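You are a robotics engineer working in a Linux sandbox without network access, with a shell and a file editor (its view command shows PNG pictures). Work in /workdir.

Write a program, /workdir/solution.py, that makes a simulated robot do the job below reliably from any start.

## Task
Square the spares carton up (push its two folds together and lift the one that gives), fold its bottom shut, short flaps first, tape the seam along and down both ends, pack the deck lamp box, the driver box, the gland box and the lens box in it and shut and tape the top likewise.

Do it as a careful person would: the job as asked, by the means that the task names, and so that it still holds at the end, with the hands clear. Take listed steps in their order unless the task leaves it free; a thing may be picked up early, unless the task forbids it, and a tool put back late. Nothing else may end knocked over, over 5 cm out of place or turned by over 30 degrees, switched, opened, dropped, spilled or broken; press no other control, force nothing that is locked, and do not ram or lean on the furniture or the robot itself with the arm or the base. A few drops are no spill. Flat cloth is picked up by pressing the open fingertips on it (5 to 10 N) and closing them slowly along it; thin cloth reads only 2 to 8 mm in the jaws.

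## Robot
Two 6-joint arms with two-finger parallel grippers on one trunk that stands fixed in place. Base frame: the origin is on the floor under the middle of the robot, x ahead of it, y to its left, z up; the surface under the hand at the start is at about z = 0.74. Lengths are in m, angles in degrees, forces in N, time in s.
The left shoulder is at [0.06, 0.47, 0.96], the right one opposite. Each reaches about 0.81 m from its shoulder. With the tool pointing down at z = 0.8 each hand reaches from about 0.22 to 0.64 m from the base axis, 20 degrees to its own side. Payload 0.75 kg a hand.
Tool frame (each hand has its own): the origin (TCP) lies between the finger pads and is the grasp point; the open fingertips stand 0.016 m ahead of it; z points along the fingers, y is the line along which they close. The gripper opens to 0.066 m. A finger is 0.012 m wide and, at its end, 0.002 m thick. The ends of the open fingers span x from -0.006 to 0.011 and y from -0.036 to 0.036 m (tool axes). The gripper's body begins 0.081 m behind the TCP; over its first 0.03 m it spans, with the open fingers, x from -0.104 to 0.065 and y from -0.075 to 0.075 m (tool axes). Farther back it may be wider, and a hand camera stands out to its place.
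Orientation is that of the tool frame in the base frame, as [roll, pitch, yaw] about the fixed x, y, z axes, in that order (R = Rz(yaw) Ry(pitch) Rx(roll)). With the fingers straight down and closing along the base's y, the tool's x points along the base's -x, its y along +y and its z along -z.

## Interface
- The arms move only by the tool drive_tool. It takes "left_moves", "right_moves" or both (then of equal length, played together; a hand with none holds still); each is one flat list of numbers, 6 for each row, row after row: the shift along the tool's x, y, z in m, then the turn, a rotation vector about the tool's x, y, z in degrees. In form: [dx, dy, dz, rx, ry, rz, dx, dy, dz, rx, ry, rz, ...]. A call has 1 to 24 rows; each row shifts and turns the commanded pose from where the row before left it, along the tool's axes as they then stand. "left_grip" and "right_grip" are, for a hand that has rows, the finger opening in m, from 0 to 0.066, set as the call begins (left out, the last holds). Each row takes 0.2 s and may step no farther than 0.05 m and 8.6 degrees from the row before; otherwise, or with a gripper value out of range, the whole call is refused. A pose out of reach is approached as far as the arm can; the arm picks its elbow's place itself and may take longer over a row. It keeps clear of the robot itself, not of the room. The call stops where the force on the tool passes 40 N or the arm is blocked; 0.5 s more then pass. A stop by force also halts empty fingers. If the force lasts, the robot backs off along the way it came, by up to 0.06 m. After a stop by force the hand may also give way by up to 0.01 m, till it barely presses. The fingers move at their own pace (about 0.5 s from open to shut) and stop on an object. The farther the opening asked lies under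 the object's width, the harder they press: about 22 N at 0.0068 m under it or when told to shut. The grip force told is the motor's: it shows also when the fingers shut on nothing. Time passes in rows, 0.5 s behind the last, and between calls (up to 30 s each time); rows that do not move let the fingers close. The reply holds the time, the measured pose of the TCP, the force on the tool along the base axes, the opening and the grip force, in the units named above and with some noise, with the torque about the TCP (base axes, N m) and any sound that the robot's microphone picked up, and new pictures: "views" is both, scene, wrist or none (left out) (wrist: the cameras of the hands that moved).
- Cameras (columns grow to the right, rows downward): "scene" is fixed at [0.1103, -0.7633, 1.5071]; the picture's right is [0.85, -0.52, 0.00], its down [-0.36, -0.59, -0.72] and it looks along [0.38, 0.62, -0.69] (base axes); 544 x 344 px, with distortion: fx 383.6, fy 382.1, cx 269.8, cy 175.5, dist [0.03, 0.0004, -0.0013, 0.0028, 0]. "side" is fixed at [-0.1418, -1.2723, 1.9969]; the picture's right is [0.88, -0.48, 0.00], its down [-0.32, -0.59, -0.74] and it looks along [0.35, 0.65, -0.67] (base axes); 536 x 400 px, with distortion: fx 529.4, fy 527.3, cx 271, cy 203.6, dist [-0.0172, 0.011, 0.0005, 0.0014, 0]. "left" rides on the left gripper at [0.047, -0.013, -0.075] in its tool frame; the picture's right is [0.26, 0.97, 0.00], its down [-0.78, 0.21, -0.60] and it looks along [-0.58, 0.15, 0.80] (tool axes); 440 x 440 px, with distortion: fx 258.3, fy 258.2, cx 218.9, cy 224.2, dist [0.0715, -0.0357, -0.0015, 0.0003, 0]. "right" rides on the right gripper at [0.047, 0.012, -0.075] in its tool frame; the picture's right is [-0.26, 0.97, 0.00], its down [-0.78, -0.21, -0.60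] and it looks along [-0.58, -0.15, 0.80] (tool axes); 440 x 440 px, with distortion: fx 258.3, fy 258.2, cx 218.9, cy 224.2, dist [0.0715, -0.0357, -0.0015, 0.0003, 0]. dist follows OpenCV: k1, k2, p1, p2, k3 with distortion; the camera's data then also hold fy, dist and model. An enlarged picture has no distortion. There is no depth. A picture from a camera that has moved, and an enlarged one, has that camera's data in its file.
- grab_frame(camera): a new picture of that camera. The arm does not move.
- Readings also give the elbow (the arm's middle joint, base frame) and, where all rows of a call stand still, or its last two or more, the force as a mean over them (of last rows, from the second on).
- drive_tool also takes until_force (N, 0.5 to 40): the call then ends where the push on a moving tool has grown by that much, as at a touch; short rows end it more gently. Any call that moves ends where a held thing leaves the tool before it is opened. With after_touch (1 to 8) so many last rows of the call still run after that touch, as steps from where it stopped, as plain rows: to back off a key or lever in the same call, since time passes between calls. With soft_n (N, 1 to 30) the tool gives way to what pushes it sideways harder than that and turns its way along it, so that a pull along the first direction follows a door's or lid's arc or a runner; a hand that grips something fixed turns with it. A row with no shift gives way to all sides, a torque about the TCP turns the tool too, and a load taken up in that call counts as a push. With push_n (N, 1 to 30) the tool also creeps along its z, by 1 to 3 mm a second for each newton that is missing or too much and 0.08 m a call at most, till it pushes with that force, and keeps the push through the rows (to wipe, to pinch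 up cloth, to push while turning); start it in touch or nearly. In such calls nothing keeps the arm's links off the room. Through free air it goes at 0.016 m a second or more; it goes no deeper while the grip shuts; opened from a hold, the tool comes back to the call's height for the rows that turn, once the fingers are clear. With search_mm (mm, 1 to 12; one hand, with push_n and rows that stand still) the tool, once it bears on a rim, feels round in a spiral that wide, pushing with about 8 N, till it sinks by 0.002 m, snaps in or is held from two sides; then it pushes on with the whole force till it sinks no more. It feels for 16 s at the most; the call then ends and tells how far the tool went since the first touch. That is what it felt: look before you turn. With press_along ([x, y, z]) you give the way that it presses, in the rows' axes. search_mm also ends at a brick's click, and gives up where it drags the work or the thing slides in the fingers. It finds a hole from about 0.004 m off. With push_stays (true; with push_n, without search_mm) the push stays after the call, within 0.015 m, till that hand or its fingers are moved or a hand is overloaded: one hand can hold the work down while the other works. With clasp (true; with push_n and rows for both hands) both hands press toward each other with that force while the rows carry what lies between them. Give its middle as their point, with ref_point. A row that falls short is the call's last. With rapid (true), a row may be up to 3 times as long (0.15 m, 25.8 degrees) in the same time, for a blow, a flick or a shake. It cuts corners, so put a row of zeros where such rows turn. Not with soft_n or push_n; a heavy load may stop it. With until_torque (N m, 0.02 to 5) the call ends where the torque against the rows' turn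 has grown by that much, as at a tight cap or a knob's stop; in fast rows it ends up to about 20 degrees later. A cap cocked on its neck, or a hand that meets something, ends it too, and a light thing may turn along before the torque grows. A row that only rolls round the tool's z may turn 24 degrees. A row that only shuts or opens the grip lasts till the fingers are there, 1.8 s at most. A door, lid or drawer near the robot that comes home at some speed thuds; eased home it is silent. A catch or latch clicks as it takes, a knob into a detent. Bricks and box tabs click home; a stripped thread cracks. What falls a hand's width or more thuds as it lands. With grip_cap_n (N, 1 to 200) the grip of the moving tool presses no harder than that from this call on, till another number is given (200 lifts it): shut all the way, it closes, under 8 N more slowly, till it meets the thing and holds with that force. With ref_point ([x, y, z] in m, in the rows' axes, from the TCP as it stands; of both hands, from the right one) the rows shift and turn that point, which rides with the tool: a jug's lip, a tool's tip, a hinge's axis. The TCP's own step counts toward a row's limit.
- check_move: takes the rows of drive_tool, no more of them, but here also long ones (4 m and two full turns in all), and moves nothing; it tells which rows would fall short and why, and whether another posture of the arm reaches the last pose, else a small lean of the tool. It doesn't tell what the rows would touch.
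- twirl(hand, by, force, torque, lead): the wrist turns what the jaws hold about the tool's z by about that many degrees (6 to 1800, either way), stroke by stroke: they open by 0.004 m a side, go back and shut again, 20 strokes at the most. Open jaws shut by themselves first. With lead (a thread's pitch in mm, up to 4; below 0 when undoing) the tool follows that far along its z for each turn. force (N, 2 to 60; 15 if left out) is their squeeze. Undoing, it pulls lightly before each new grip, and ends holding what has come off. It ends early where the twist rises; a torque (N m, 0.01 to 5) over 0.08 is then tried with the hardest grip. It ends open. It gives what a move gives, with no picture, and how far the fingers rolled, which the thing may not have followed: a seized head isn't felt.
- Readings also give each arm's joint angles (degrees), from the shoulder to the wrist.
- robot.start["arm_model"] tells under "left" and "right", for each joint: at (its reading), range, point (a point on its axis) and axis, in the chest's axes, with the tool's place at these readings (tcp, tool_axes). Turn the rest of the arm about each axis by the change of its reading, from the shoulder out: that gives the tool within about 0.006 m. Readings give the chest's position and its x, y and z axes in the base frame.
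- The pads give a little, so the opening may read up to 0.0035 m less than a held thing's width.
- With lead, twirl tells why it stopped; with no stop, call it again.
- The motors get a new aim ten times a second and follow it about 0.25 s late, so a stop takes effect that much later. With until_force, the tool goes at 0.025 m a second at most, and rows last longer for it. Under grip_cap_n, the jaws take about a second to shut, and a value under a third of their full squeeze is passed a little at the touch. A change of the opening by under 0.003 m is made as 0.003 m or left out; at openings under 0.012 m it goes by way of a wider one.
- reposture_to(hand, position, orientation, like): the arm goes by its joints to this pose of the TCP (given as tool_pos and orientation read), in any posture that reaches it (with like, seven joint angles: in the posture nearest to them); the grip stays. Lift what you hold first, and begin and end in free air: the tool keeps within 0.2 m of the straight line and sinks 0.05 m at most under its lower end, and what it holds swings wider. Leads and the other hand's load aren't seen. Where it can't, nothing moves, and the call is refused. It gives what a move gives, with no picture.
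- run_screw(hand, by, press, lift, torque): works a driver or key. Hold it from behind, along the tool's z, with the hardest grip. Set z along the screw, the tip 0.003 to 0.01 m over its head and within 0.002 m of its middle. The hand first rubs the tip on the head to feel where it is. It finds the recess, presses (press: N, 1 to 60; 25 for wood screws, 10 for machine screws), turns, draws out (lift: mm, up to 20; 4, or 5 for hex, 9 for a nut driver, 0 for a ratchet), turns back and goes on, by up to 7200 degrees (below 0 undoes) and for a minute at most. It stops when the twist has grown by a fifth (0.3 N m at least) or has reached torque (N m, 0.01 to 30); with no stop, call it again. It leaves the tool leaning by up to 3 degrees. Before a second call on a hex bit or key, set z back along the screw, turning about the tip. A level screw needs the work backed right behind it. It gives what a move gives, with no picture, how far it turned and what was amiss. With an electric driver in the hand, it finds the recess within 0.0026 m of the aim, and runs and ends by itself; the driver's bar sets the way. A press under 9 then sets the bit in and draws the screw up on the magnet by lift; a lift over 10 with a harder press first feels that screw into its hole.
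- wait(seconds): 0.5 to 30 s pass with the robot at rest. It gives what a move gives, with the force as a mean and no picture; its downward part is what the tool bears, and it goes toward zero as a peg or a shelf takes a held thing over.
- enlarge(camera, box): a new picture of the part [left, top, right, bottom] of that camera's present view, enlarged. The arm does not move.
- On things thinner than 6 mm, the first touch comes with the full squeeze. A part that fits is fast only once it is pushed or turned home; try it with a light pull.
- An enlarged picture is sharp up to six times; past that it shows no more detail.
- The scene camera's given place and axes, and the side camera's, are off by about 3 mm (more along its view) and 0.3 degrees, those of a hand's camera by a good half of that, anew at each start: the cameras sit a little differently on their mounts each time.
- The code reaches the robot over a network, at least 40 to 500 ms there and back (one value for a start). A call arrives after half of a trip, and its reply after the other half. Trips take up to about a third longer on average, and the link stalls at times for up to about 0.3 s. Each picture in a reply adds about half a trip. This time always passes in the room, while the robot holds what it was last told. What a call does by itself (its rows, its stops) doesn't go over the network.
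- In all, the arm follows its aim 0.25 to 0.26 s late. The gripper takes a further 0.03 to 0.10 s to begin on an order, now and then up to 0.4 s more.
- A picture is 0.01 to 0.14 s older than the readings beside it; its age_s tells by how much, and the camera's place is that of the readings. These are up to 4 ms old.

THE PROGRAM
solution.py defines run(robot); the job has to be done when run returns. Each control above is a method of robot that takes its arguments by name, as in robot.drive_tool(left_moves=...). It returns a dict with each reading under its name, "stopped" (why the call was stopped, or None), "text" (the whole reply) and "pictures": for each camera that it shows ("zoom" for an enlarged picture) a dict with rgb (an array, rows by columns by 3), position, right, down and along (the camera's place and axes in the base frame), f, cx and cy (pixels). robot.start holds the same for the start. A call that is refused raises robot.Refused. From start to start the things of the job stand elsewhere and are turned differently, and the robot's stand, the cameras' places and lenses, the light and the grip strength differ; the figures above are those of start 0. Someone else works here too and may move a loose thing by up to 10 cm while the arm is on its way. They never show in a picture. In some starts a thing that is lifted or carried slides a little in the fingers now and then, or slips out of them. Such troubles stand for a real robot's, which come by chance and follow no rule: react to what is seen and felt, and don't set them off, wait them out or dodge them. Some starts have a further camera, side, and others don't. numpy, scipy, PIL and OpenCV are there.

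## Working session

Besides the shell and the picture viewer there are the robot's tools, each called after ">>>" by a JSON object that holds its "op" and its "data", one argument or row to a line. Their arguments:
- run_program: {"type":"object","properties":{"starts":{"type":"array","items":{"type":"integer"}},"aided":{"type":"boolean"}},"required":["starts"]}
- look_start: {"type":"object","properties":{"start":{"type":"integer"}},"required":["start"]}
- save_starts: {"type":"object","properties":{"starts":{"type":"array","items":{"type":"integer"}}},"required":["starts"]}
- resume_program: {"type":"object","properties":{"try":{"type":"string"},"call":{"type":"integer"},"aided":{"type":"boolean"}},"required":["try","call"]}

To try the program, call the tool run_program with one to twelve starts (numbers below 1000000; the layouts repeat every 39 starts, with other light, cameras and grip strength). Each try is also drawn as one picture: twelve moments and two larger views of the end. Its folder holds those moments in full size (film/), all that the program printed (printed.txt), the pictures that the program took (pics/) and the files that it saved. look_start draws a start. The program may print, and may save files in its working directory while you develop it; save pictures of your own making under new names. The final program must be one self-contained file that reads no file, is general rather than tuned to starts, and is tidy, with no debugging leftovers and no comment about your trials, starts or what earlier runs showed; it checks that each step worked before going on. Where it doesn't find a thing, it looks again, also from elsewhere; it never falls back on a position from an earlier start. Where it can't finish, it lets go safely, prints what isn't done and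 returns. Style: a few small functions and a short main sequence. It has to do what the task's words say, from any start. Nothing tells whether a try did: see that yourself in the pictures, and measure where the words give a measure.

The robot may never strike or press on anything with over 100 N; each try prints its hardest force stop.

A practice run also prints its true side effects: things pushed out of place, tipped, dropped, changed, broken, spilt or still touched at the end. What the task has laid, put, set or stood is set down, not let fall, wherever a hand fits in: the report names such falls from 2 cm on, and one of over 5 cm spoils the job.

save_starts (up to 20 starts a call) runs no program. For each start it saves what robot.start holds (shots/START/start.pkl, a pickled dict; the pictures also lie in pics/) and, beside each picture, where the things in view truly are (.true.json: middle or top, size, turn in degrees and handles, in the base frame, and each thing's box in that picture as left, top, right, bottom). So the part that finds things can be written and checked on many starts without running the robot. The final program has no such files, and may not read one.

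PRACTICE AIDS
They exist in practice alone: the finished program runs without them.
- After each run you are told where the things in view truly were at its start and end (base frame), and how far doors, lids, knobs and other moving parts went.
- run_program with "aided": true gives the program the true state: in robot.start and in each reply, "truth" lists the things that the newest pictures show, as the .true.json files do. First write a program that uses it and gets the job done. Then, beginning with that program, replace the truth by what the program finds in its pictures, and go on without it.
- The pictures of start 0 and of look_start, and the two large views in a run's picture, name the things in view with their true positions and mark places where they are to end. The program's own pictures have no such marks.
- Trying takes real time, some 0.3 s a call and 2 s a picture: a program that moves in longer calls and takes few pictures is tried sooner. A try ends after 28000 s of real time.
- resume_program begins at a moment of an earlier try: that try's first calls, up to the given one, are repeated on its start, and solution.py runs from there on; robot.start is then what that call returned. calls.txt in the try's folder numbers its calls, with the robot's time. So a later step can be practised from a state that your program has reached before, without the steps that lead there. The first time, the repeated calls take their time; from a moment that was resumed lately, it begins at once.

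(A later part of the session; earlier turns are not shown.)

```bash
cd /workdir; ls; ls dev; wc -l dev/*.py; cat dev/core.py
```

```text
__pycache__
dev
pics
runs
shots
solution.py
start0
aid.py
base.py
body.py
chk.py
core.py
dbg.py
fit.py
grid.py
kin.py
lab.py
lay.py
lg.sh
mk.sh
old_steps.py
sh.sh
sight.py
steps.py
survey.py
vis.py
    72 dev/aid.py
   138 dev/base.py
    22 dev/body.py
    82 dev/chk.py
   358 dev/core.py
    84 dev/dbg.py
    25 dev/fit.py
    12 dev/grid.py
    67 dev/kin.py
    15 dev/lab.py
    30 dev/lay.py
   442 dev/old_steps.py
   130 dev/sight.py
   324 dev/steps.py
   130 dev/survey.py
    22 dev/vis.py
  1953 total
import copy
import itertools

import cv2
import numpy as np
from scipy import ndimage
from scipy.optimize import least_squares
from scipy.spatial.transform import Rotation

HANDS = ("left", "right")
TABLE = 0.74
OPEN = 0.066
TIP = 0.016


class Failed(Exception):
    """A step could not be done."""


# ---------------------------------------------------------------- geometry

def vec(*values):
    return np.array(values, float)


X, Y, Z = np.eye(3)


def sin(angle):
    return np.sin(np.radians(angle))


def cos(angle):
    return np.cos(np.radians(angle))


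def wrap(angle, period=360):
    return (angle + period / 2) % period - period / 2


def norm(v):
    return float(np.linalg.norm(v))


def unit(v):
    return v / norm(v)


def heading(angle):
    return vec(cos(angle), sin(angle), 0)


def azimuth(v):
    return float(np.degrees(np.arctan2(v[1], v[0])))


def spin(rotvec):
    """Rotation matrix of a rotation vector in degrees."""
    return cv2.Rodrigues(np.radians(np.asarray(rotvec, float)))[0]


def turn_of(matrix):
    return np.degrees(Rotation.from_matrix(matrix).as_rotvec())


def aim(az, el, roll=0):
    """Tool axes for fingers that point along azimuth az, el below the horizon."""
    return spin(Z * az) @ spin(Y * (90 + el)) @ spin(Z * roll)


def tips(point, axes):
    """Tool pose that has the middle of the fingertips at the point."""
    return point - TIP * axes[:, 2], axes


def moved(pose, shift):
    return pose[0] + shift, pose[1]


def up(pose, height):
    return moved(pose, Z * height)


def steps_between(a, b, step, turn):
    return int(max(norm(b[0] - a[0]) / step, norm(turn_of(a[1].T @ b[1])) / turn)) + 1


def blend(a, b, count):
    turn = turn_of(a[1].T @ b[1])
    return [(a[0] + (b[0] - a[0]) * i / count, a[1] @ spin(turn * i / count))
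            for i in range(1, count + 1)]


# -------------------------------------------------------------- kinematics

SHOULDER = {"left": vec(0.06, 0.47, 0.96), "right": vec(0.06, -0.47, 0.96)}
MIRROR = {"left": -1, "right": 1}
UPPER_ARM, FOREARM, HAND = vec(0.05955, 0, 0.3), 0.3, 0.1997
JOINT_LOW = vec(-175, -104, 2, -175, -105, -175)
JOINT_HIGH = vec(175, 70, 178, 175, 126, 175)
REACH = 0.598
SAG = vec(0, 0.205, 0.12, 0.9, 0.4, 0.9)
PLAY = vec(0.17, 0.24, 0.14, 0.18, 0.27, 0.18)
PLAY_PER_LOAD = vec(0, 0.125, 0.07, 0, 0, 0)


def chain(hand, q):
    """Elbow, wrist and tool positions and the axes of forearm, wrist and tool."""
    side = MIRROR[hand]
    upper = spin(Z * side * q[0]) @ spin(Y * q[1])
    fore = upper @ spin(Y * q[2])
    rolled = fore @ spin(Z * side * q[3])
    tool = rolled @ spin(Y * q[4]) @ spin(Z * side * q[5])
    elbow = SHOULDER[hand] + upper @ UPPER_ARM
    wrist = elbow + fore[:, 2] * FOREARM
    return elbow, wrist, wrist + tool[:, 2] * HAND, fore, rolled, tool


def forward(hand, q):
    parts = chain(hand, q)
    return parts[2], parts[5]


def stretch(hand, pose):
    return norm(pose[0] - pose[1][:, 2] * HAND - SHOULDER[hand])


def postures(hand, pose):
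    """The two sets of joint angles that reach a pose, or none."""
    side, upper, span = MIRROR[hand], norm(UPPER_ARM), stretch(hand, pose)
    if not 0.15 < span < REACH:
        return []
    d = pose[0] - pose[1][:, 2] * HAND - SHOULDER[hand]
    crank = np.arctan2(UPPER_ARM[0], UPPER_ARM[2])
    lift = np.arccos((upper ** 2 + span ** 2 - FOREARM ** 2) / (2 * upper * span))
    bend = np.arccos((span ** 2 - upper ** 2 - FOREARM ** 2) / (2 * upper * FOREARM))
    q1, q2, q3 = np.degrees([np.arctan2(d[1], d[0]),
                             np.arctan2(np.hypot(d[0], d[1]), d[2]) - lift - crank, bend + crank])
    m = (spin(Z * q1) @ spin(Y * (q2 + q3))).T @ pose[1]
    q4, q5, q6 = np.degrees([np.arctan2(m[1, 2], m[0, 2]), np.arccos(np.clip(m[2, 2], -1, 1)),
                             np.arctan2(m[2, 1], -m[2, 0])])
    return [vec(side * q1, q2, q3, side * q4, q5, side * q6),
            vec(side * q1, q2, q3, side * wrap(q4 + 180), -q5, side * wrap(q6 + 180))]


def nearest_posture(hand, pose, last):
    options = [last + wrap(q - last) for q in postures(hand, pose)]
    return min(options, key=lambda q: np.abs(q - last).sum()) if options else None


def leeway(hand, poses, q):
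    """Degrees that the joints keep from their ends, and from a flip, along the poses."""
    least = min((q - JOINT_LOW).min(), (JOINT_HIGH - q).min())
    for a, b in zip(poses, poses[1:]):
        for pose in blend(a, b, steps_between(a, b, 0.02, 4)):
            last, q = q, nearest_posture(hand, pose, q)
            if q is None:
                return -360
            least = min(least, (q - JOINT_LOW).min(), (JOINT_HIGH - q).min(), 30 - np.abs(q - last).max())
    return least


def best_posture(hand, poses):
    """Leeway and joint angles at the first pose from which the others follow best."""
    options = [(leeway(hand, poses, q), q) for q in postures(hand, poses[0])]
    return max(options, default=(-360, None), key=lambda o: min(o[0], 15) - 0.01 * np.abs(o[1][[3, 5]]).sum())


def gravity(hand, q, load):
    """Torque of the arm's weight and its load (kg, place in the tool) about each joint."""
    elbow, wrist, point, fore, rolled, tool = chain(hand, q)
    side, root = MIRROR[hand], SHOULDER[hand]
    masses = [((root + elbow) / 2, 0.8, 2), ((elbow + wrist) / 2, 0.6, 3),
              (wrist + 0.075 * tool[:, 2], 0.9, 6), (point + tool @ load[1], load[0], 6)]
    axes = [(root, Z), (root, fore[:, 1]), (elbow, fore[:, 1]), (wrist, side * fore[:, 2]),
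            (wrist, rolled[:, 1]), (wrist, side * tool[:, 2])]
    return vec(*[sum(9.81 * mass * (axis[1] * (at - on)[0] - axis[0] * (at - on)[1])
                     for at, mass, joints in masses if j < joints) for j, (on, axis) in enumerate(axes)])


# ------------------------------------------------------------------ motion

NO_LOAD = (0.0, vec(0, 0, 0))


class Arm:
    """Where an arm is meant to be, and the command that gets it there despite sag and friction."""

    def __init__(self, hand, reading):
        self.hand, self.load, self.errors = hand, NO_LOAD, np.zeros(12)
        self.reset(reading)

    def reset(self, reading):
        """Start anew from the readings; the command is only a guess until the next move by the joints."""
        self.q, self.way, self.sure = joints_in(reading, self.hand) + self.errors[:6], np.zeros(6), False
        self.sent = self.command(self.truly(reading), self.q)

    def truly(self, reading):
        return corrected(self.hand, joints_in(reading, self.hand), self.errors, pose_in(reading, self.hand))

    def command(self, pose, q=None):
        q = nearest_posture(self.hand, pose, self.q) if q is None else q
        if q is None:
            raise Failed(f"a place is out of the {self.hand} arm's reach")
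        self.way = np.clip(self.way + (q - self.q) / 0.06, -1, 1)
        self.goal, self.q = pose, q
        torque = gravity(self.hand, q, self.load)
        lead = self.way * (PLAY + PLAY_PER_LOAD * np.abs(torque)) - SAG * torque
        return moved(forward(self.hand, q + lead - self.errors[:6]), -self.errors[6:9])

    def row_to(self, pose):
        point, axes = self.sent
        self.sent = pose
        return [float(v) for v in (*(axes.T @ (pose[0] - point)), *turn_of(axes.T @ pose[1]))]


def pose_in(reading, hand):
    return (vec(*reading[hand + "_tool_pos"]),
            Rotation.from_euler("xyz", reading[hand + "_orientation"], degrees=True).as_matrix())


def joints_in(reading, hand):
    return np.delete(reading[hand + "_joint angles"], 2)


def corrected(hand, q, errors, pose):
    """Where something on the hand truly is, given the errors of the joints' zeros and of the arm's place."""
    read, true = forward(hand, q), forward(hand, q + errors[:6])
    turn = true[1] @ read[1].T
    return true[0] + errors[6:9] + turn @ (pose[0] - read[0]), turn @ pose[1]


class Rig:
    """Both arms, moved through poses in the base frame."""

    def __init__(self, robot):
        self.robot, self.reading = robot, robot.start
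        self.arms = {hand: Arm(hand, robot.start) for hand in HANDS}

    def call(self, name, **arguments):
        self.reading = getattr(self.robot, name)(**arguments)
        return self.reading

    def goal(self, hand):
        return self.arms[hand].goal

    def at(self, hand):
        return self.arms[hand].truly(self.reading)

    def force(self, hand):
        return vec(*self.reading[hand + "_ft_force"])

    def width(self, hand):
        return self.reading[hand + "_width"]

    def went(self, *hands):
        """Whether the last call ran to its end; if not, the hands start anew from where they are."""
        stopped = self.reading["stopped"] or "out of reach" in self.reading["text"]
        for hand in hands if stopped else ():
            self.arms[hand].reset(self.reading)
        return not stopped

    def rows_to(self, commands):
        count = max(steps_between(self.arms[hand].sent, pose, 0.049, 8.5) for hand, pose in commands.items())
        legs = {hand: blend(self.arms[hand].sent, pose, count) for hand, pose in commands.items()}
        return [{hand: self.arms[hand].row_to(leg[i]) for hand, leg in legs.items()} for i in range(count)]

    def play(self, rows, **extra):
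        for i in range(0, len(rows), 24):
            self.call("drive_tool", **{hand + "_moves": [v for row in rows[i:i + 24] for v in row[hand]]
                                       for hand in rows[0]}, **extra)
            if not self.went(*rows[0]):
                return False
        return True

    def move(self, step=0.04, turn=7.5, rest=0, grips=None, **paths):
        """Take the named hands through their poses together; False if they were stopped."""
        paths, rows = {hand: path if isinstance(path, list) else [path] for hand, path in paths.items()}, []
        for hand, path in paths.items():
            if leeway(hand, [self.goal(hand)] + path, self.arms[hand].q) == -360:
                raise Failed(f"a place is out of the {hand} arm's reach")
        for i in range(max(map(len, paths.values()))):
            ends = {hand: path[min(i, len(path) - 1)] for hand, path in paths.items()}
            count = max(steps_between(self.goal(hand), end, step, turn) for hand, end in ends.items())
            for poses in zip(*[blend(self.goal(hand), end, count) for hand, end in ends.items()]):
                rows += self.rows_to({hand: self.arms[hand].command(pose) for hand, pose in zip(ends, poses)})
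        return self.play(rows + [{hand: [0.0] * 6 for hand in paths}] * rest,
                         **{hand + "_grip": width for hand, width in (grips or {}).items()})

    def shift(self, step=0.04, **shifts):
        return self.move(step=step, **{hand: moved(self.goal(hand), by) for hand, by in shifts.items()})

    def grip(self, **widths):
        return self.move(rest=2, grips=widths, **{hand: self.goal(hand) for hand in widths})

    def settle(self, tolerance=0.002, **poses):
        """Take out what the readings still show between the hands and these poses."""
        for _ in range(2):
            errors = {hand: pose[0] - self.at(hand)[0] for hand, pose in poses.items()}
            errors = {hand: np.clip(e, -0.015, 0.015) for hand, e in errors.items() if norm(e) > tolerance}
            if errors:
                self.shift(**errors)

    def follow(self, limit=0.035, **paths):
        """Take the hands through their poses against a resistance, leading them by as much as they lag."""
        leads = {hand: np.zeros(3) for hand in paths}
        for poses in zip(*paths.values()):
            poses = dict(zip(paths, poses))
            for _ in range(3):
                if not self.move(step=0.012, turn=4, **{h: moved(poses[h], leads[h]) for h in paths}):
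                    return False
                lags = {hand: poses[hand][0] - self.at(hand)[0] for hand in paths}
                for hand, lag in lags.items():
                    leads[hand] = (leads[hand] + lag) * min(1, limit / (norm(leads[hand] + lag) + 1e-9))
                if max(map(norm, lags.values())) < 0.006:
                    break
            else:
                if max(map(norm, lags.values())) > 0.012:
                    return False
        return True

    def reposture(self, hand, *poses):
        """Go by the joints to the first pose, in the posture that suits the others."""
        arm, q = self.arms[hand], best_posture(hand, poses)[1]
        if q is None:
            raise Failed(f"a place is out of the {hand} arm's reach")
        ahead = copy.copy(arm)
        ahead.sent = ahead.command(poses[0], q)
        angles = Rotation.from_matrix(ahead.sent[1]).as_euler("xyz", degrees=True)
        try:
            self.call("reposture_to", hand=hand, position=ahead.sent[0].tolist(),
                      orientation=angles.tolist(), like=np.insert(q, 2, 0).tolist())
        except self.robot.Refused:
            return self.swing(hand, q)
        ahead.sure, self.arms[hand] = True, ahead
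        return self.went(hand)

    def swing(self, hand, q):
        """Turn all joints evenly to these angles."""
        arm, rows = self.arms[hand], []
        for between in np.linspace(arm.q, q, int(np.abs(q - arm.q).max() / 7) + 2)[1:]:
            rows += self.rows_to({hand: arm.command(forward(hand, between), between)})
        return self.play(rows)

    def travel(self, **paths):
        """Take the hands through free air to their first poses, ready to follow the others."""
        straight = {hand: path[0] for hand, path in paths.items() if self.arms[hand].sure
                    and leeway(hand, [self.goal(hand), *path], self.arms[hand].q) > min(8, best_posture(hand, path)[0] - 1)}
        arrived = [self.reposture(hand, *paths[hand]) for hand in paths if hand not in straight]
        return all(arrived) and (not straight or self.move(**straight))

    def look(self, camera):
        """A new picture, with its camera where it truly is."""
        view = View(self.robot.grab_frame(camera=camera)["pictures"][camera])
        if camera in HANDS:
            view.mount(camera, joints_in(self.reading, camera))
            view.correct(self.arms[camera].errors)
        return view
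```

```bash
cd /workdir; cat dev/steps.py
```

```text
# ------------------------------------------------------------------ carton

LYING, BOTTOM_UP, ON_SIDE, UPRIGHT = range(4)
MIDDLE_HEIGHT = (0.077, 0.127, 0.077, 0.053)
END = {"left": 1, "right": -1}
SQUARING_PLACE, WORK_PLACE, PACKING_PLACE = (0.33, -0.03, 90), (0.335, -0.1, 118), (0.335, 0.035, 100)


class Carton:
    """Where the carton is, and how many quarter turns it has made about its long side."""

    def __init__(self, stance, x, y, az):
        self.stance, self.place, self.az = stance, vec(x, y, az), az
        self.along, self.across = heading(az), heading(az - 90)
        self.rim = MIDDLE_HEIGHT[stance] + 0.05

    def at(self, along, across, height):
        return vec(*self.place[:2], TABLE + height) + along * self.along + across * self.across

    def toward(self, place, share):
        return Carton(self.stance, *(self.place + share * (vec(*place) - self.place)))


def for_both(path_of):
    return {hand: path_of(hand) for hand in HANDS}


def part(paths, start, end=None):
    return {hand: path[start:end] for hand, path in paths.items()}


def watch(rig, carton, hands=HANDS):
    """Lift the hands to where their cameras see the carton."""
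    rig.travel(**{hand: [viewing_pose(hand, carton.at(0, 0, 0.1), 58 * MIRROR[hand], 50, 0, 0.43)] for hand in hands})


def drag_flat(rig, flat):
    """Press on the flat carton and slide it to where both hands can work on it."""
    places = [flat.toward(SQUARING_PLACE, share) for share in np.linspace(0, 1, 6)]
    path = [tips(c.at(-0.06, 0, 0.012), aim(c.az - 30, 72)) for c in places]
    rig.travel(right=[up(path[0], 0.1), *path])
    rig.move(right=up(path[0], 0.015))
    rig.move(right=[up(pose, -0.012) for pose in path], step=0.02, turn=4)
    rig.shift(right=Z * 0.1)


def fold_hook(flat, angle, ahead, down, lean=28):
    """Right fingertip at the flat carton's free fold, once that is lifted by the angle."""
    point = flat.at(ahead - 0.112 - 0.15 * cos(angle), -0.02, 0.15 * sin(angle) + 0.002 - down)
    axes = spin(-flat.along * lean) @ aim(flat.az, 88, -45)
    return tips(point + 0.033 * axes[:, 1] * np.sign(axes[:, 1] @ flat.along) + 0.006 * axes[:, 0], axes)


def square_up(rig, flat):
    """The left hand backs one fold; the right pushes the other toward it, lifts it and bends it past square."""
    def backing(el, back=0.0, height=0.0):
        return tips(flat.at(0.111 + back, 0, height), aim(flat.az + 180, el))

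    low = {"left": backing(72, 0.024), "right": fold_hook(flat, 0, -0.021, 0.002)}
    rig.travel(left=[up(low["left"], 0.1), low["left"]],
               right=[up(low["right"], 0.1), low["right"], fold_hook(flat, 90, 0, 0, 12), fold_hook(flat, 135, 0, 0, 12)])
    rig.move(**for_both(lambda hand: up(low[hand], 0.015)))
    rig.move(left=up(low["left"], -0.003), right=up(low["right"], -0.005), step=0.007)
    left, right = (rig.at(hand)[0][2] - low[hand][0][2] + 0.001 for hand in HANDS)

    def hooks(*rows):
        return [up(fold_hook(flat, *row), right) for row in rows]

    rig.move(left=up(low["left"], left), right=up(low["right"], right))
    rig.move(left=backing(72, 0, left), step=0.01, right=hooks(
        (0, 0, 0.002), *[(angle, ahead, 0.002) for angle, ahead in (
            (0, 0.018), (7, 0.018), (15, 0.015), (20, 0.013), (30, 0.01), (40, 0.008), (50, 0.007))]))
    rig.move(left=[backing(el, 0, left + 0.001 * i) for i, el in enumerate((62, 54, 48, 45), 1)], step=0.01,
             right=hooks((60, 0.006, 0.002, 24), (70, 0.005, 0.005, 18), (80, 0.004, 0.01, 12), (88, 0.002, 0.016, 12)))
    rig.move(left=[moved(rig.goal("left"), out * flat.along + rise * Z) for out, rise in ((0.03, 0.01), (0.13, 0.15))])
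    rig.move(right=hooks(*[(angle, 0.002, 0.016, 12) for angle in (100, 110, 120, 130, 135)]), step=0.01, rest=15)
    rig.move(right=hooks(*[(angle, 0, 0.008, 12) for angle in (125, 115, 105, 95)],
                         (85, 0, -0.01, 12), (80, 0, -0.06, 12)), step=0.01)


CL = [10, 10, -65]
CLASP_POINT = ((0, 0.09), (0, 0.128), (-0.02, 0.09))


def tumble(rig, carton, place):
    """Clasp the end walls, lift the carton, roll it forward by a quarter turn and set it down at the place."""
    stance = carton.stance
    offset = vec(*CLASP_POINT[stance]) - (0, MIDDLE_HEIGHT[stance])
    wide, high = ((-0.127, 0.127), (-0.077, 0.077), (-0.127, 0.053))[stance], ((-0.077, 0.077), (-0.127, 0.053))[stance % 2]

    def pose(hand, share, gap, lift=0.0):
        c, angle = carton.toward(place, share), 90 * share
        roll = np.array([[cos(angle), sin(angle)], [-sin(angle), cos(angle)]])
        across, height = roll @ offset - (0, min(roll[1] @ corner for corner in itertools.product(wide, high)))
        axes = aim(c.az + 180, CL[0]) if hand == "left" else spin(c.along * (angle + CL[2])) @ aim(c.az, CL[1])
        return tips(c.at(END[hand] * gap / 2, across, height + lift), axes)

    paths = for_both(lambda hand: [
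        pose(hand, 0, 0.3, 0.1), pose(hand, 0, 0.27), pose(hand, 0, 0.24), pose(hand, 0, 0.211),
        *[pose(hand, share, 0.211, 0.025) for share in np.linspace(0, 1, 7)],
        pose(hand, 1, 0.211), pose(hand, 1, 0.27), pose(hand, 1, 0.3, 0.1)])
    rig.travel(**paths)
    rig.move(**part(paths, 1, 3), grips={"left": 0, "right": OPEN})
    rig.move(**part(paths, 3, 4), step=0.007)
    rig.move(**part(paths, 4, 11), step=0.02, turn=5)
    rig.move(**part(paths, 11, 13), step=0.01)
    rig.move(**part(paths, 13))


def slide(rig, carton, place):
    """Pinch both upright short flaps and slide the carton to the place."""
    def pinch(hand, share):
        c = carton.toward(place, share)
        return tips(c.at(END[hand] * 0.121, 0, c.rim + 0.044), spin(-c.across * END[hand] * 12) @ aim(c.az - 90, 90))

    paths = for_both(lambda hand: [up(pinch(hand, 0), 0.07), *[pinch(hand, share) for share in np.linspace(0, 1, 5)],
                                   up(pinch(hand, 1), 0.07)])
    rig.travel(**paths)
    rig.move(**part(paths, 1, 2), grips=for_both(lambda hand: OPEN), step=0.02)
    rig.grip(left=0, right=0)
    rig.move(**part(paths, 2, 6), step=0.015, turn=4)
    rig.grip(left=OPEN, right=OPEN)
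    rig.move(**part(paths, 6))


def on_flap(hinge, inward, angle, radius, off):
    """A point off the outside of a flap that is folded inward by the angle."""
    return hinge + radius * (Z * cos(angle) + inward * sin(angle)) + off * (Z * sin(angle) - inward * cos(angle))


def fold_short_flaps(rig, carton):
    """Bend both short flaps well past flat, so that they stay down when they spring back."""
    def pose(hand, angle, el, radius=0.042, off=0.005):
        inward = -END[hand] * carton.along
        return tips(on_flap(carton.at(END[hand] * 0.112, 0, carton.rim - 0.004), inward, angle, radius, off),
                    aim(azimuth(inward), el, 55))

    paths = for_both(lambda hand: [up(pose(hand, 0, 50, 0.055, 0.035), 0.06), *[pose(hand, *row) for row in (
        (0, 50, 0.055, 0.03), (0, 50, 0.055), (25, 50, 0.052), (50, 55, 0.048), (75, 62, 0.045), (100, 68), (120, 72),
        (136, 76), (149, 82), (110, 72), (85, 72), (80, 72, 0.042, 0.125))]])
    rig.travel(**paths)
    rig.move(**part(paths, 1, 2), grips=for_both(lambda hand: 0))
    rig.move(**part(paths, 2, 10), step=0.01, turn=4)
    rig.call("wait", seconds=5)
    rig.move(**part(paths, 10, 12), step=0.012, turn=4)
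    rig.move(**part(paths, 12))


def fold_long_flaps(rig, carton):
    """Fold both long flaps flat; they spring back half way."""
    def pose(hand, angle, off=0.007):
        hinge = carton.at(0, END[hand] * 0.076, carton.rim)
        return tips(on_flap(hinge, -END[hand] * carton.across, angle, 0.052, off),
                    aim(carton.az + 160, 45, 90) if hand == "left" else aim(carton.az - 20, 55, 90))

    paths = for_both(lambda hand: [
        up(pose(hand, 0, 0.037), 0.07), pose(hand, 0, 0.032),
        *[pose(hand, angle) for angle in (0, 12, 25, 40, 55, 72, 88, 70, 45)], up(pose(hand, 30, 0.027), 0.06)])
    rig.travel(**paths)
    rig.move(**part(paths, 1, 2), grips=for_both(lambda hand: 0))
    folded = rig.follow(**part(paths, 2, 9))
    rig.call("wait", seconds=3)
    rig.move(**part(paths, 9, 11), step=0.012)
    rig.move(**part(paths, 11))
    return folded


# ---------------------------------------------------------------- tape gun

ROLLER, GUN_MIDDLE, GUN_MASS = vec(0.1415, -0.05, 0), vec(0.02, 0, 0), 0.43
GUN_GRASP = tips(vec(-0.042, -0.018, -0.023), aim(0, 95, 180))

# The roller's way: along the seam, above the top, the handle's lean ahead and its lean aside.
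FIRST_END = ((-0.19, 0.02, -10, 0), (-0.15, -0.05, -48, 0), (-0.108, -0.05, -48, 0), (-0.108, 0.012, -48, 0),
             (-0.108, 0.024, -45, 0), (-0.108, 0.02, -10, 0), (-0.10, 0.012, -5, 0), (-0.09, 0.005, -5, 0),
             (0, 0.005, -5, 0))
SECOND_END = ((0, 0.005, -5, 0), (0.105, 0.005, 0, 0), (0.11, 0.006, 45, 0), (0.13, 0.002, 60, 0), (0.134, -0.012, 66, 5),
              (0.108, -0.016, 67, 6), (0.108, -0.053, 67, 15), (0.112, -0.053, 45, 12), (0.15, -0.04, 42, 8),
              (0.205, -0.005, 36, 0))


def gun_path(carton, grasp, rows):
    """Tool poses that take the roller through these rows, given the tool's pose on the gun."""
    poses = []
    for a, b in zip(rows, rows[1:]):
        for along, height, lean, aside in np.linspace(a, b, int(abs(b[2] - a[2]) / 8) + 2)[bool(poses):]:
            axes = spin(carton.along * aside) @ spin(-carton.across * lean) @ np.column_stack([-Z, -carton.along, -carton.across])
            poses.append((carton.at(along, 0, carton.rim + 0.002 + height) + axes @ (grasp[0] - ROLLER), axes @ grasp[1]))
    return poses


def take_gun(rig, gun):
    grasp = (gun[0] + gun[1] @ GUN_GRASP[0], gun[1] @ GUN_GRASP[1])
    rig.travel(right=[up(grasp, 0.1), grasp, up(grasp, 0.3)])
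    rig.move(right=grasp, step=0.02, grips={"right": OPEN})
    rig.settle(right=grasp)
    rig.grip(right=0)
    rig.arms["right"].load = (GUN_MASS, GUN_GRASP[1].T @ (GUN_MIDDLE - GUN_GRASP[0]))
    rig.move(right=up(grasp, 0.03), step=0.01)
    rig.move(right=up(grasp, 0.3), step=0.025)
    return grasp


def return_gun(rig, grasp):
    rig.swing("right", best_posture("right", [up(grasp, 0.3), grasp])[1])
    rig.move(right=up(grasp, 0.09), step=0.03)
    rig.move(right=up(grasp, 0.002), step=0.01)
    rig.arms["right"].load = NO_LOAD
    rig.move(right=grasp)
    rig.grip(right=OPEN)
    rig.move(right=up(grasp, 0.15))


def hold_flaps(rig, carton):
    """Press both long flaps flat with the open left fingers, either side of the seam."""
    path = [tips(carton.at(0.07, 0, carton.rim + height), aim(carton.az + 180, 45))
            for height in (0.1, 0.055, 0.037, 0.022, 0.01, 0.004)]
    rig.travel(left=path)
    rig.move(left=path[1], grips={"left": OPEN})
    flat = rig.follow(left=path[2:])
    rig.shift(left=-Z * 0.005)
    return flat


def hold_aside(rig, carton):
    """Move the left hand's hold off the seam, out of the roller's way."""
    def pose(along, across, height):
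        return tips(carton.at(along, across, carton.rim + height), aim(carton.az + 118, 45))

    rig.move(left=[up(rig.goal("left"), 0.04), pose(0.07, 0.07, 0.04), pose(0.04, 0.058, 0.02)], grips={"left": 0})
    rig.move(left=pose(0.04, 0.058, -0.018), step=0.01)


def tape_seam(rig, carton, gun):
    lay = take_gun(rig, gun)
    grasp = GUN_GRASP
    rig.swing("right", best_posture("right", gun_path(carton, grasp, FIRST_END + SECOND_END))[1])
    grasp = see_held_gun(rig, grasp)
    hold_flaps(rig, carton)
    rig.move(right=gun_path(carton, grasp, FIRST_END[:2]), step=0.02)
    rig.move(right=gun_path(carton, grasp, FIRST_END[1:]), step=0.008, turn=4.5)
    hold_aside(rig, carton)
    rig.move(right=gun_path(carton, grasp, SECOND_END), step=0.008, turn=4.5)
    rig.move(left=[up(rig.goal("left"), 0.05), moved(rig.goal("left"), vec(0.03, 0.2, 0.15))])
    rig.move(right=gun_path(carton, grasp, (SECOND_END[-1], (0.17, 0.04, 30, 0), (0.05, 0.04, 25, 0), (-0.14, 0.04, -10, 0), FIRST_END[0])), step=0.03)
    return_gun(rig, lay)


# ------------------------------------------------------------------- boxes

BOXES = {"lens box": vec(0.088, 0.044, 0.026), "deck lamp box": vec(0.052, 0.052, 0.042),
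         "gland box": vec(0.066, 0.05, 0.032), "driver box": vec(0.075, 0.046, 0.03)}
PARKING_Y, PACKING_EL, FLOOR = 0.285, 65, 0.008
# In the carton: where each box comes down, where it is slid to, and its place across.
PACKING = {"lens box": (0.028, 0.028, 0.022), "deck lamp box": (-0.028, 0.026, 0.036),
           "gland box": (0.026, 0.026, -0.031), "driver box": (-0.031, -0.031, 0.026)}


def box_grasps(name, place, els, ahead=0.0, height=0.012):
    """Left-hand grasps across the box that the arm reaches, the best first."""
    options = []
    for el, turn in itertools.product(els, range(0, 360, 90 if name == "deck lamp box" else 180)):
        az = place[2] + turn
        grasp = tips(vec(*place[:2], TABLE + height) + ahead * heading(az), aim(az, el))
        if stretch("left", grasp) < 0.588 and best_posture("left", [up(grasp, 0.09), grasp])[0] > 4:
            options.append((abs(wrap(az - azimuth(grasp[0] - SHOULDER["left"]))) / 20 - el, grasp, el))
    return [option[1:] for option in sorted(options, key=lambda o: o[0])]


def pick(rig, grasp, height, *then):
    rig.travel(left=[up(grasp, height), grasp, up(grasp, height), *then])
    rig.move(left=grasp, step=0.025, grips={"left": OPEN})
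    rig.settle(left=grasp)
    rig.grip(left=0)


def pull_nearer(rig, name, place):
    """Press on a box that the fingers can't get round, and draw it toward the left arm."""
    top = vec(*place[:2], TABLE + BOXES[name][2] + 0.003)
    way = heading(azimuth(SHOULDER["left"] - top))
    for hand, el in itertools.product(HANDS, (60, 50, 42, 35)):
        press = tips(top, aim(azimuth(top - SHOULDER[hand]), el))
        path = [up(press, 0.06), up(press, 0.01), up(press, -0.012), moved(press, 0.11 * way - 0.012 * Z), moved(press, 0.11 * way + 0.1 * Z)]
        if max(stretch(hand, pose) for pose in path) < 0.59:
            rig.travel(**{hand: path})
            rig.move(**{hand: path[1]}, grips={hand: 0.02})
            rig.move(**{hand: path[2:4]}, step=0.012)
            return rig.move(**{hand: path[4]}, grips={hand: OPEN})
    raise Failed(f"the {name} is out of reach")


def park(rig, name, boxes):
    """Stand the box out of the carton's way, by the left arm."""
    grasps = box_grasps(name, boxes[name], (90, 80, 70, 60, 50))
    if not grasps:
        return pull_nearer(rig, name, boxes[name])
    (grasp, el), others = grasps[0], [place[:2] for other, place in boxes.items() if other != name]
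    x = next(x for x in np.arange(0.28, 0.7, 0.005) if all(norm((x, PARKING_Y) - other) > 0.082 for other in others))
    put = tips(vec(x, PARKING_Y, grasp[0][2] + TIP * grasp[1][2, 2] + 0.001), aim(-90, el))
    pick(rig, grasp, 0.09, up(put, 0.08), put)
    rig.move(left=[up(grasp, 0.08), up(put, 0.08), up(put, 0.015)])
    rig.move(left=put, step=0.01)
    rig.grip(left=OPEN)
    rig.move(left=up(put, 0.1))


def pack(rig, name, place, carton):
    """Set the box down in the carton, clear of where the short flaps will be bent in."""
    first, last, across = PACKING[name]
    side, height = np.sign(across), BOXES[name][2] - 0.011
    grasp = box_grasps(name, place, [PACKING_EL], 0.036 - abs(across), height)[0][0]

    def pose(along, lift):
        return tips(carton.at(along, side * 0.036, max(FLOOR + height, 0.028) + lift), aim(carton.az - 90 * side, PACKING_EL))

    way = [pose(first, 0.19), pose(first, 0.02), pose(first, 0.003), pose(last, 0.002)]
    pick(rig, grasp, 0.2, *way)
    rig.move(left=[up(grasp, 0.2), way[0]])
    rig.move(left=way[1], step=0.025)
    rig.move(left=way[2:], step=0.01)
    rig.grip(left=BOXES[name][1] + 0.008)
    rig.move(left=pose(last, 0.18), step=0.025)
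```

```bash
cd /workdir; cat dev/aid.py dev/dbg.py dev/mk.sh dev/lg.sh dev/sh.sh dev/lab.py
```

```text
def see_box(b,n):
    t=b.T[n]; return vec(*t['centre'][:2],t['yaw']+(90 if n=='gland box' else 0))
def see_boxes(b,target=vec(0.43,0.13,TABLE)):
    b.travel(left=[viewing_pose('left',target,-45,62,0,0.42)]); b.look('left'); b.look('scene')
    return {n:see_box(b,n) for n in BOXES}
def true_carton(b,stance):
    l,r=vec(*b.T['left wall']['centre']),vec(*b.T['right wall']['centre'])
    return Carton(stance,*(l+r)[:2]/2,azimuth(l-r))
def see_carton(b,stance,place,pics=True):
    watch(b,Carton(stance,*place))
    for c in ('left','right','scene'): b.look(c)
    c=true_carton(b,stance); b.mem['c']=c.place; b.mem['st']=stance
    log('   carton',stance,'off',mm(c.place[:2]-place[:2]),'%.1f'%(c.az-place[2]),state(b.reading),b.T['left wall']['centre'][2],b.T['right wall']['centre'][2]); return c
def see_flat(b,place):
    watch(b,Carton(LYING,*place))
    for c in ('left','right','scene'): b.look(c)
    t=b.T['spares carton']; c=Carton(LYING,*t['centre'][:2],t['yaw']+180); b.mem['c']=c.place; b.mem['st']=0; log('   flat',c.place); return c
def cur(b): return Carton(b.mem['st'],*b.mem['c'])
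def gun_truth(b,G0):
    t=b.T['red tape gun']; c=vec(*t['centre']); hp=vec(*t['handles'][0])
    def res(w):
        G=spin(w)@G0
        return np.r_[(c+G@vec(-0.0935,-0.017,0)-hp)/0.0007,(np.degrees(np.arccos(np.clip(G[2,2],-1,1)))-t['tilt'])/0.4,wrap(azimuth(G[:,0])-t['yaw'])*np.hypot(*G[:2,0])/0.4,w/60]
    return c,spin(least_squares(res,np.ones(3)).x)@G0
def see_held_gun(b,g):
    for c in ('left','right','scene'): b.look(c)
    p,R=b.at('right'); c,G=gun_truth(b,R@g[1].T); g=(G.T@(p-c),G.T@R); z=g[1][:,2]; b.mem['grip']=g
    log('   grip at',mm(g[0]),'el %.0f side %.0f roll %.0f'%(np.degrees(np.arctan2(-z[2],z[0])),np.degrees(np.arcsin(z[1])),np.degrees(np.arcsin(g[1][2,1]))),'w %.1f'%(b.width('right')*1e3),b.reading['right_gripper_force'])
    return g
def see_gun(b):
    b.travel(right=[viewing_pose('right',vec(0.44,-0.6,TABLE),-10,60,0,0.4)]); b.look('right'); b.look('scene')
    t=b.T['red tape gun']; log('   gun',t['centre'],t['yaw'],t['tilt']); return vec(*t['centre']),spin(Z*t['yaw'])
def s_cal(b):
    b.quiet=True; p=calibrate(b); t=b.T['spares carton']
    log('flat err',mm(p[:2]-t['centre'][:2]),round(p[2]-t['yaw']-90,1)); b.mem['c']=vec(p[0],p[1],p[2]+90); b.mem['st']=0
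def s_park(b):
    b.quiet=True
    for _ in range(9):
        boxes=see_boxes(b); log('  ',{n[:4]:mm(p[:2]) for n,p in boxes.items()})
        todo=[n for n in BOXES if boxes[n][1]<PARKING_Y-0.02]
        if not todo: return
        park(b,max(todo,key=lambda n:boxes[n][1]),boxes)
def s_drag(b):
    b.quiet=True; f=cur(b)
    for _ in range(3):
        drag_flat(b,f); f=see_flat(b,SQUARING_PLACE)
        if norm((f.place-SQUARING_PLACE)/(0.012,0.025,6))<1: return
def s_square(b):
    b.quiet=True; square_up(b,cur(b)); see_carton(b,LYING,b.mem['c'])
def tumbler(place):
    def s_tumble(b):
        b.quiet=False; c=cur(b); tumble(b,c,place); b.quiet=True; see_carton(b,c.stance+1,place)
    return s_tumble
def s_slide(b):
    b.quiet=True; c=cur(b); slide(b,c,WORK_PLACE); see_carton(b,c.stance,WORK_PLACE)
def s_short(b):
    b.quiet=True; c=cur(b); fold_short_flaps(b,c); see_carton(b,c.stance,c.place)
def s_long(b):
    b.quiet=True; c=cur(b); log(fold_long_flaps(b,c)); see_carton(b,c.stance,c.place)
def s_tape(b):
    b.quiet=True; c=cur(b); tape_seam(b,c,see_gun(b)); see_gun(b); see_carton(b,c.stance,c.place)
def s_pack(b):
    b.quiet=True; c=cur(b); b.travel(right=[HOME['right']])
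    for n in BOXES:
        pack(b,n,see_boxes(b,vec(0.42,0.24,TABLE))[n],c); b.look('left'); b.look('scene')
        c=true_carton(b,UPRIGHT)
        for m in BOXES:
            d=vec(*b.T[m]['centre'])-c.at(0,0,0)
            if norm(d)<0.15: log('   ',m,mm((d@c.along,d@c.across,d[2])),b.T[m]['yaw']-c.az,b.T[m]['tilt'])
    see_carton(b,c.stance,c.place)
ALL=[s_cal,s_park,s_drag,s_square,tumbler(SQUARING_PLACE),s_slide,s_short,s_long,s_tape,tumbler((0.355,-0.03,100)),tumbler(PACKING_PLACE),s_pack,s_slide,s_short,s_long,s_tape]


# ---- DEV
import glob, json, pickle, copy, os, sys, traceback
np.set_printoptions(precision=3,suppress=True,linewidth=170)
_log=open('log.txt','w')
def log(*a):
    _log.write(' '.join(str(x) for x in a)+'\n'); _log.flush()
def truth(r):
    return {t['name'].replace('spares carton ',''):t for t in r.get('truth',[])}
def state(r):
    T=truth(r); o=[]
    for k,v in sorted(T.items()):
        if 'now' in v and abs(v['now'])>2 and k!='back wall' and not (k=='left wall' and 'right wall' in T): o.append('%s %.0f'%(''.join(w[0] for w in k.split()),v['now']))
    c=T.get('spares carton')
    return '| '+' '.join(o)+(' c%s y%d t%d'%(str(c['centre']).replace(' ',''),c['yaw'],c['tilt']) if c else '')
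def mm(v): return str(np.round(np.array(v)*1e3).astype(int).tolist()).replace(' ','')
class Dev(Rig):
    quiet=False; tag=''
    def __init__(s,robot):
        super().__init__(robot); s.hist=[]; s.T={}; s.mem={}; s.n=0; s.used=[]
        r=s.reading
        if r['t']>0:
            best=None
            for f in sorted(glob.glob('../*/hist.pkl'))[::-1][:60]:
                for e in pickle.load(open(f,'rb')):
                    d=abs(e['t']-r['t'])*0.01+sum(np.abs(np.array(r[h+'_tool_pos'])-e[h]).sum() for h in HANDS)
                    if best is None or d<=best[0]+1e-9 and (f==best[2] or d<best[0]-1e-9): best=(d,e,f)
            e=best[1]; log('resumed %.4f'%best[0],best[2],'call',e['n']); s.mem=e['mem']; s.T=e['T']; s.n=e['n']
            for h in HANDS: s.arms[h].__dict__.update(e['arms'][h])
        s.note()
    def note(s):
        r=s.reading; s.T.update(truth(r))
        s.hist.append(copy.deepcopy(dict(t=r['t'],n=s.n,left=r['left_tool_pos'],right=r['right_tool_pos'],used=s.used,q={h:np.delete(r[h+'_joint angles'],2) for h in HANDS},F={h:r[h+'_ft_force']+r[h+'_ft_torque'] for h in HANDS},arms={h:s.arms[h].__dict__ for h in HANDS},mem=s.mem,T=s.T)))
    def flush(s): pickle.dump(s.hist,open('hist.pkl','wb'))
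    def call(s,name,**k):
        r=super().call(name,**k); s.n+=1; s.T.update(truth(r))
        for l in r['text'].split('\n'):
            if 'reach' in l or 'sound' in l or 'hear' in l: log('   ! #%d'%s.n,l[:150])
        if name=='wait': s.note(); log('#%d wait'%s.n,state(r))
        return r
    def tell(s,hands,what=''):
        r=s.reading; s.used=list(hands); s.note()
        if not s.quiet or r['stopped']: log('#%d%s'%(s.n,what),*['%s%s e%s F%s%s'%(h[0].upper(),mm(s.at(h)[0]),mm(s.at(h)[0]-s.goal(h)[0]),mm(s.force(h)/1e3),'' if s.width(h)>0.065 else ' w%.0f'%(s.width(h)*1e3)) for h in hands],(r['stopped'] or '')[:75],state(r))
    def move(s,**k):
        for h in HANDS:
            if h in k:
                m=leeway(h,[s.goal(h)]+(k[h] if isinstance(k[h],list) else [k[h]]),s.arms[h].q)
                if m<2: log('   ! leeway',h,m)
        ok=super().move(**k); s.tell([h for h in HANDS if h in k]); return ok
    def reposture(s,hand,*poses):
        m=best_posture(hand,poses)[0]
        ok=super().reposture(hand,*poses); s.tell([hand],' jump(%d)'%m); return ok
    def swing(s,hand,q):
        ok=super().swing(hand,q); s.tell([hand],' swing'); log('   swing off',(joints_in(s.reading,hand)-q).round()); return ok
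    def look(s,camera):
        r=s.robot.grab_frame(camera=camera); s.T.update(truth(r)); s.n+=1
        v=View(r['pictures'][camera]); q=None
        if camera in HANDS: q=joints_in(s.reading,camera); v.mount(camera,q); v.correct(s.arms[camera].errors)
        pickle.dump(dict(cam=camera,pic=r['pictures'][camera],q=q,errors=None if q is None else s.arms[camera].errors,T=s.T,n=s.n,mem=s.mem,tag=s.tag,hands={h:s.at(h) for h in HANDS}),open('look%03d.pkl'%s.n,'wb'))
        return v
    def sv(s,n,r,c='zoom'):
        p=r['pictures'][c]
        cv2.imwrite(n+'.png', p['rgb'][:,:,::-1])
        json.dump({k:(v.tolist() if hasattr(v,'tolist') else v) for k,v in p.items() if k!='rgb'},open(n+'.json','w'))
    def snap(s,n,cam):
        r=s.robot.grab_frame(camera=cam); s.n+=1; s.sv(n,r,cam); s.T.update(truth(r)); return r
    def zoom(s,n,cam,P,half=0.2):
        c=s.mem.get(cam) if cam in ('scene','side') else None
        if c is None:
            c=s.robot.grab_frame(camera=cam)['pictures'][cam]; s.n+=1
            if cam in ('scene','side'): s.mem[cam]={**c,'rgb':np.zeros(c['rgb'].shape[:2]+(0,))}
        d=np.array(P,float)-c['position']; z=d@c['along']
        u,v=c['cx']+c['f']*(d@c['right'])/z, c['cy']+c['f']*(d@c['down'])/z
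        H,W=c['rgb'].shape[:2]; half=min(half*c['f']/norm(d),W/2); hh=half*H/W
        u=min(max(u,half),W-half); v=min(max(v,hh),H-hh)
        r=s.robot.enlarge(camera=cam,box=[int(u-half),int(v-hh),int(u+half),int(v+hh)]); s.n+=1; s.sv(n,r); s.T.update(truth(r)); return r
def stages(robot,*fs):
    b=Dev(robot)
    try:
        for f in fs:
            b.tag=f.__name__; log('==',f.__name__,'after call',b.n,'t',b.reading['t']); f(b); b.note(); b.flush()
    except Exception: log(traceback.format_exc()[-700:])
    b.flush()
#!/bin/bash
cd /workdir; (cat dev/core.py dev/sight.py dev/survey.py dev/steps.py dev/dbg.py dev/aid.py; cat) > solution.py; python3 -m py_compile solution.py
#!/bin/bash
cd /workdir; d=$(ls -d runs/* | tail -1); echo $d; cat $d/log.txt | awk -F"|" '{if(NF>1 && $2==p) print $1; else print; if(NF>1)p=$2}'; tail -n 5 $d/printed.txt
#!/bin/bash
cd /workdir; rm -f pics/t.png; d=$(ls -d runs/* | tail -1); c=$1; s=$2; shift; shift; f=""; for n in "$@"; do [ -f $d/$n.png ] && f="$f $d/$n.png"; done; python3 dev/grid.py $c $s $f
import sys,pickle,json,glob
exec(open('/workdir/dev/core.py').read()); exec(open('/workdir/dev/sight.py').read()); exec(open('/workdir/dev/survey.py').read()); sys.path.insert(0,'/workdir/dev'); from lay import things
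np.set_printoptions(precision=3,suppress=True,linewidth=170)
def draw(view,panels,col=(0,255,0),im=None):
    if im is None: im=np.clip(view.rgb[:,:,::-1],0,255).astype(np.uint8).copy()
    u,v=view.pixels(edge_points(panels,40)[0])
    for a,b in zip(u,v):
        if 0<=a<im.shape[1]-1 and 0<=b<im.shape[0]-1: im[int(round(b)),int(round(a))]=col
    return im
def sheet(ims,cols,sc=1,f='/workdir/pics/t.png'):
    ims=[cv2.resize(i,None,fx=sc,fy=sc,interpolation=cv2.INTER_AREA) for i in ims]
    H=max(i.shape[0] for i in ims);W=max(i.shape[1] for i in ims)
    ims=[cv2.copyMakeBorder(i,0,H-i.shape[0],0,W-i.shape[1],0) for i in ims]
    while len(ims)%cols: ims.append(ims[0]*0)
    cv2.imwrite(f,np.vstack([np.hstack(ims[i:i+cols]) for i in range(0,len(ims),cols)]))
```

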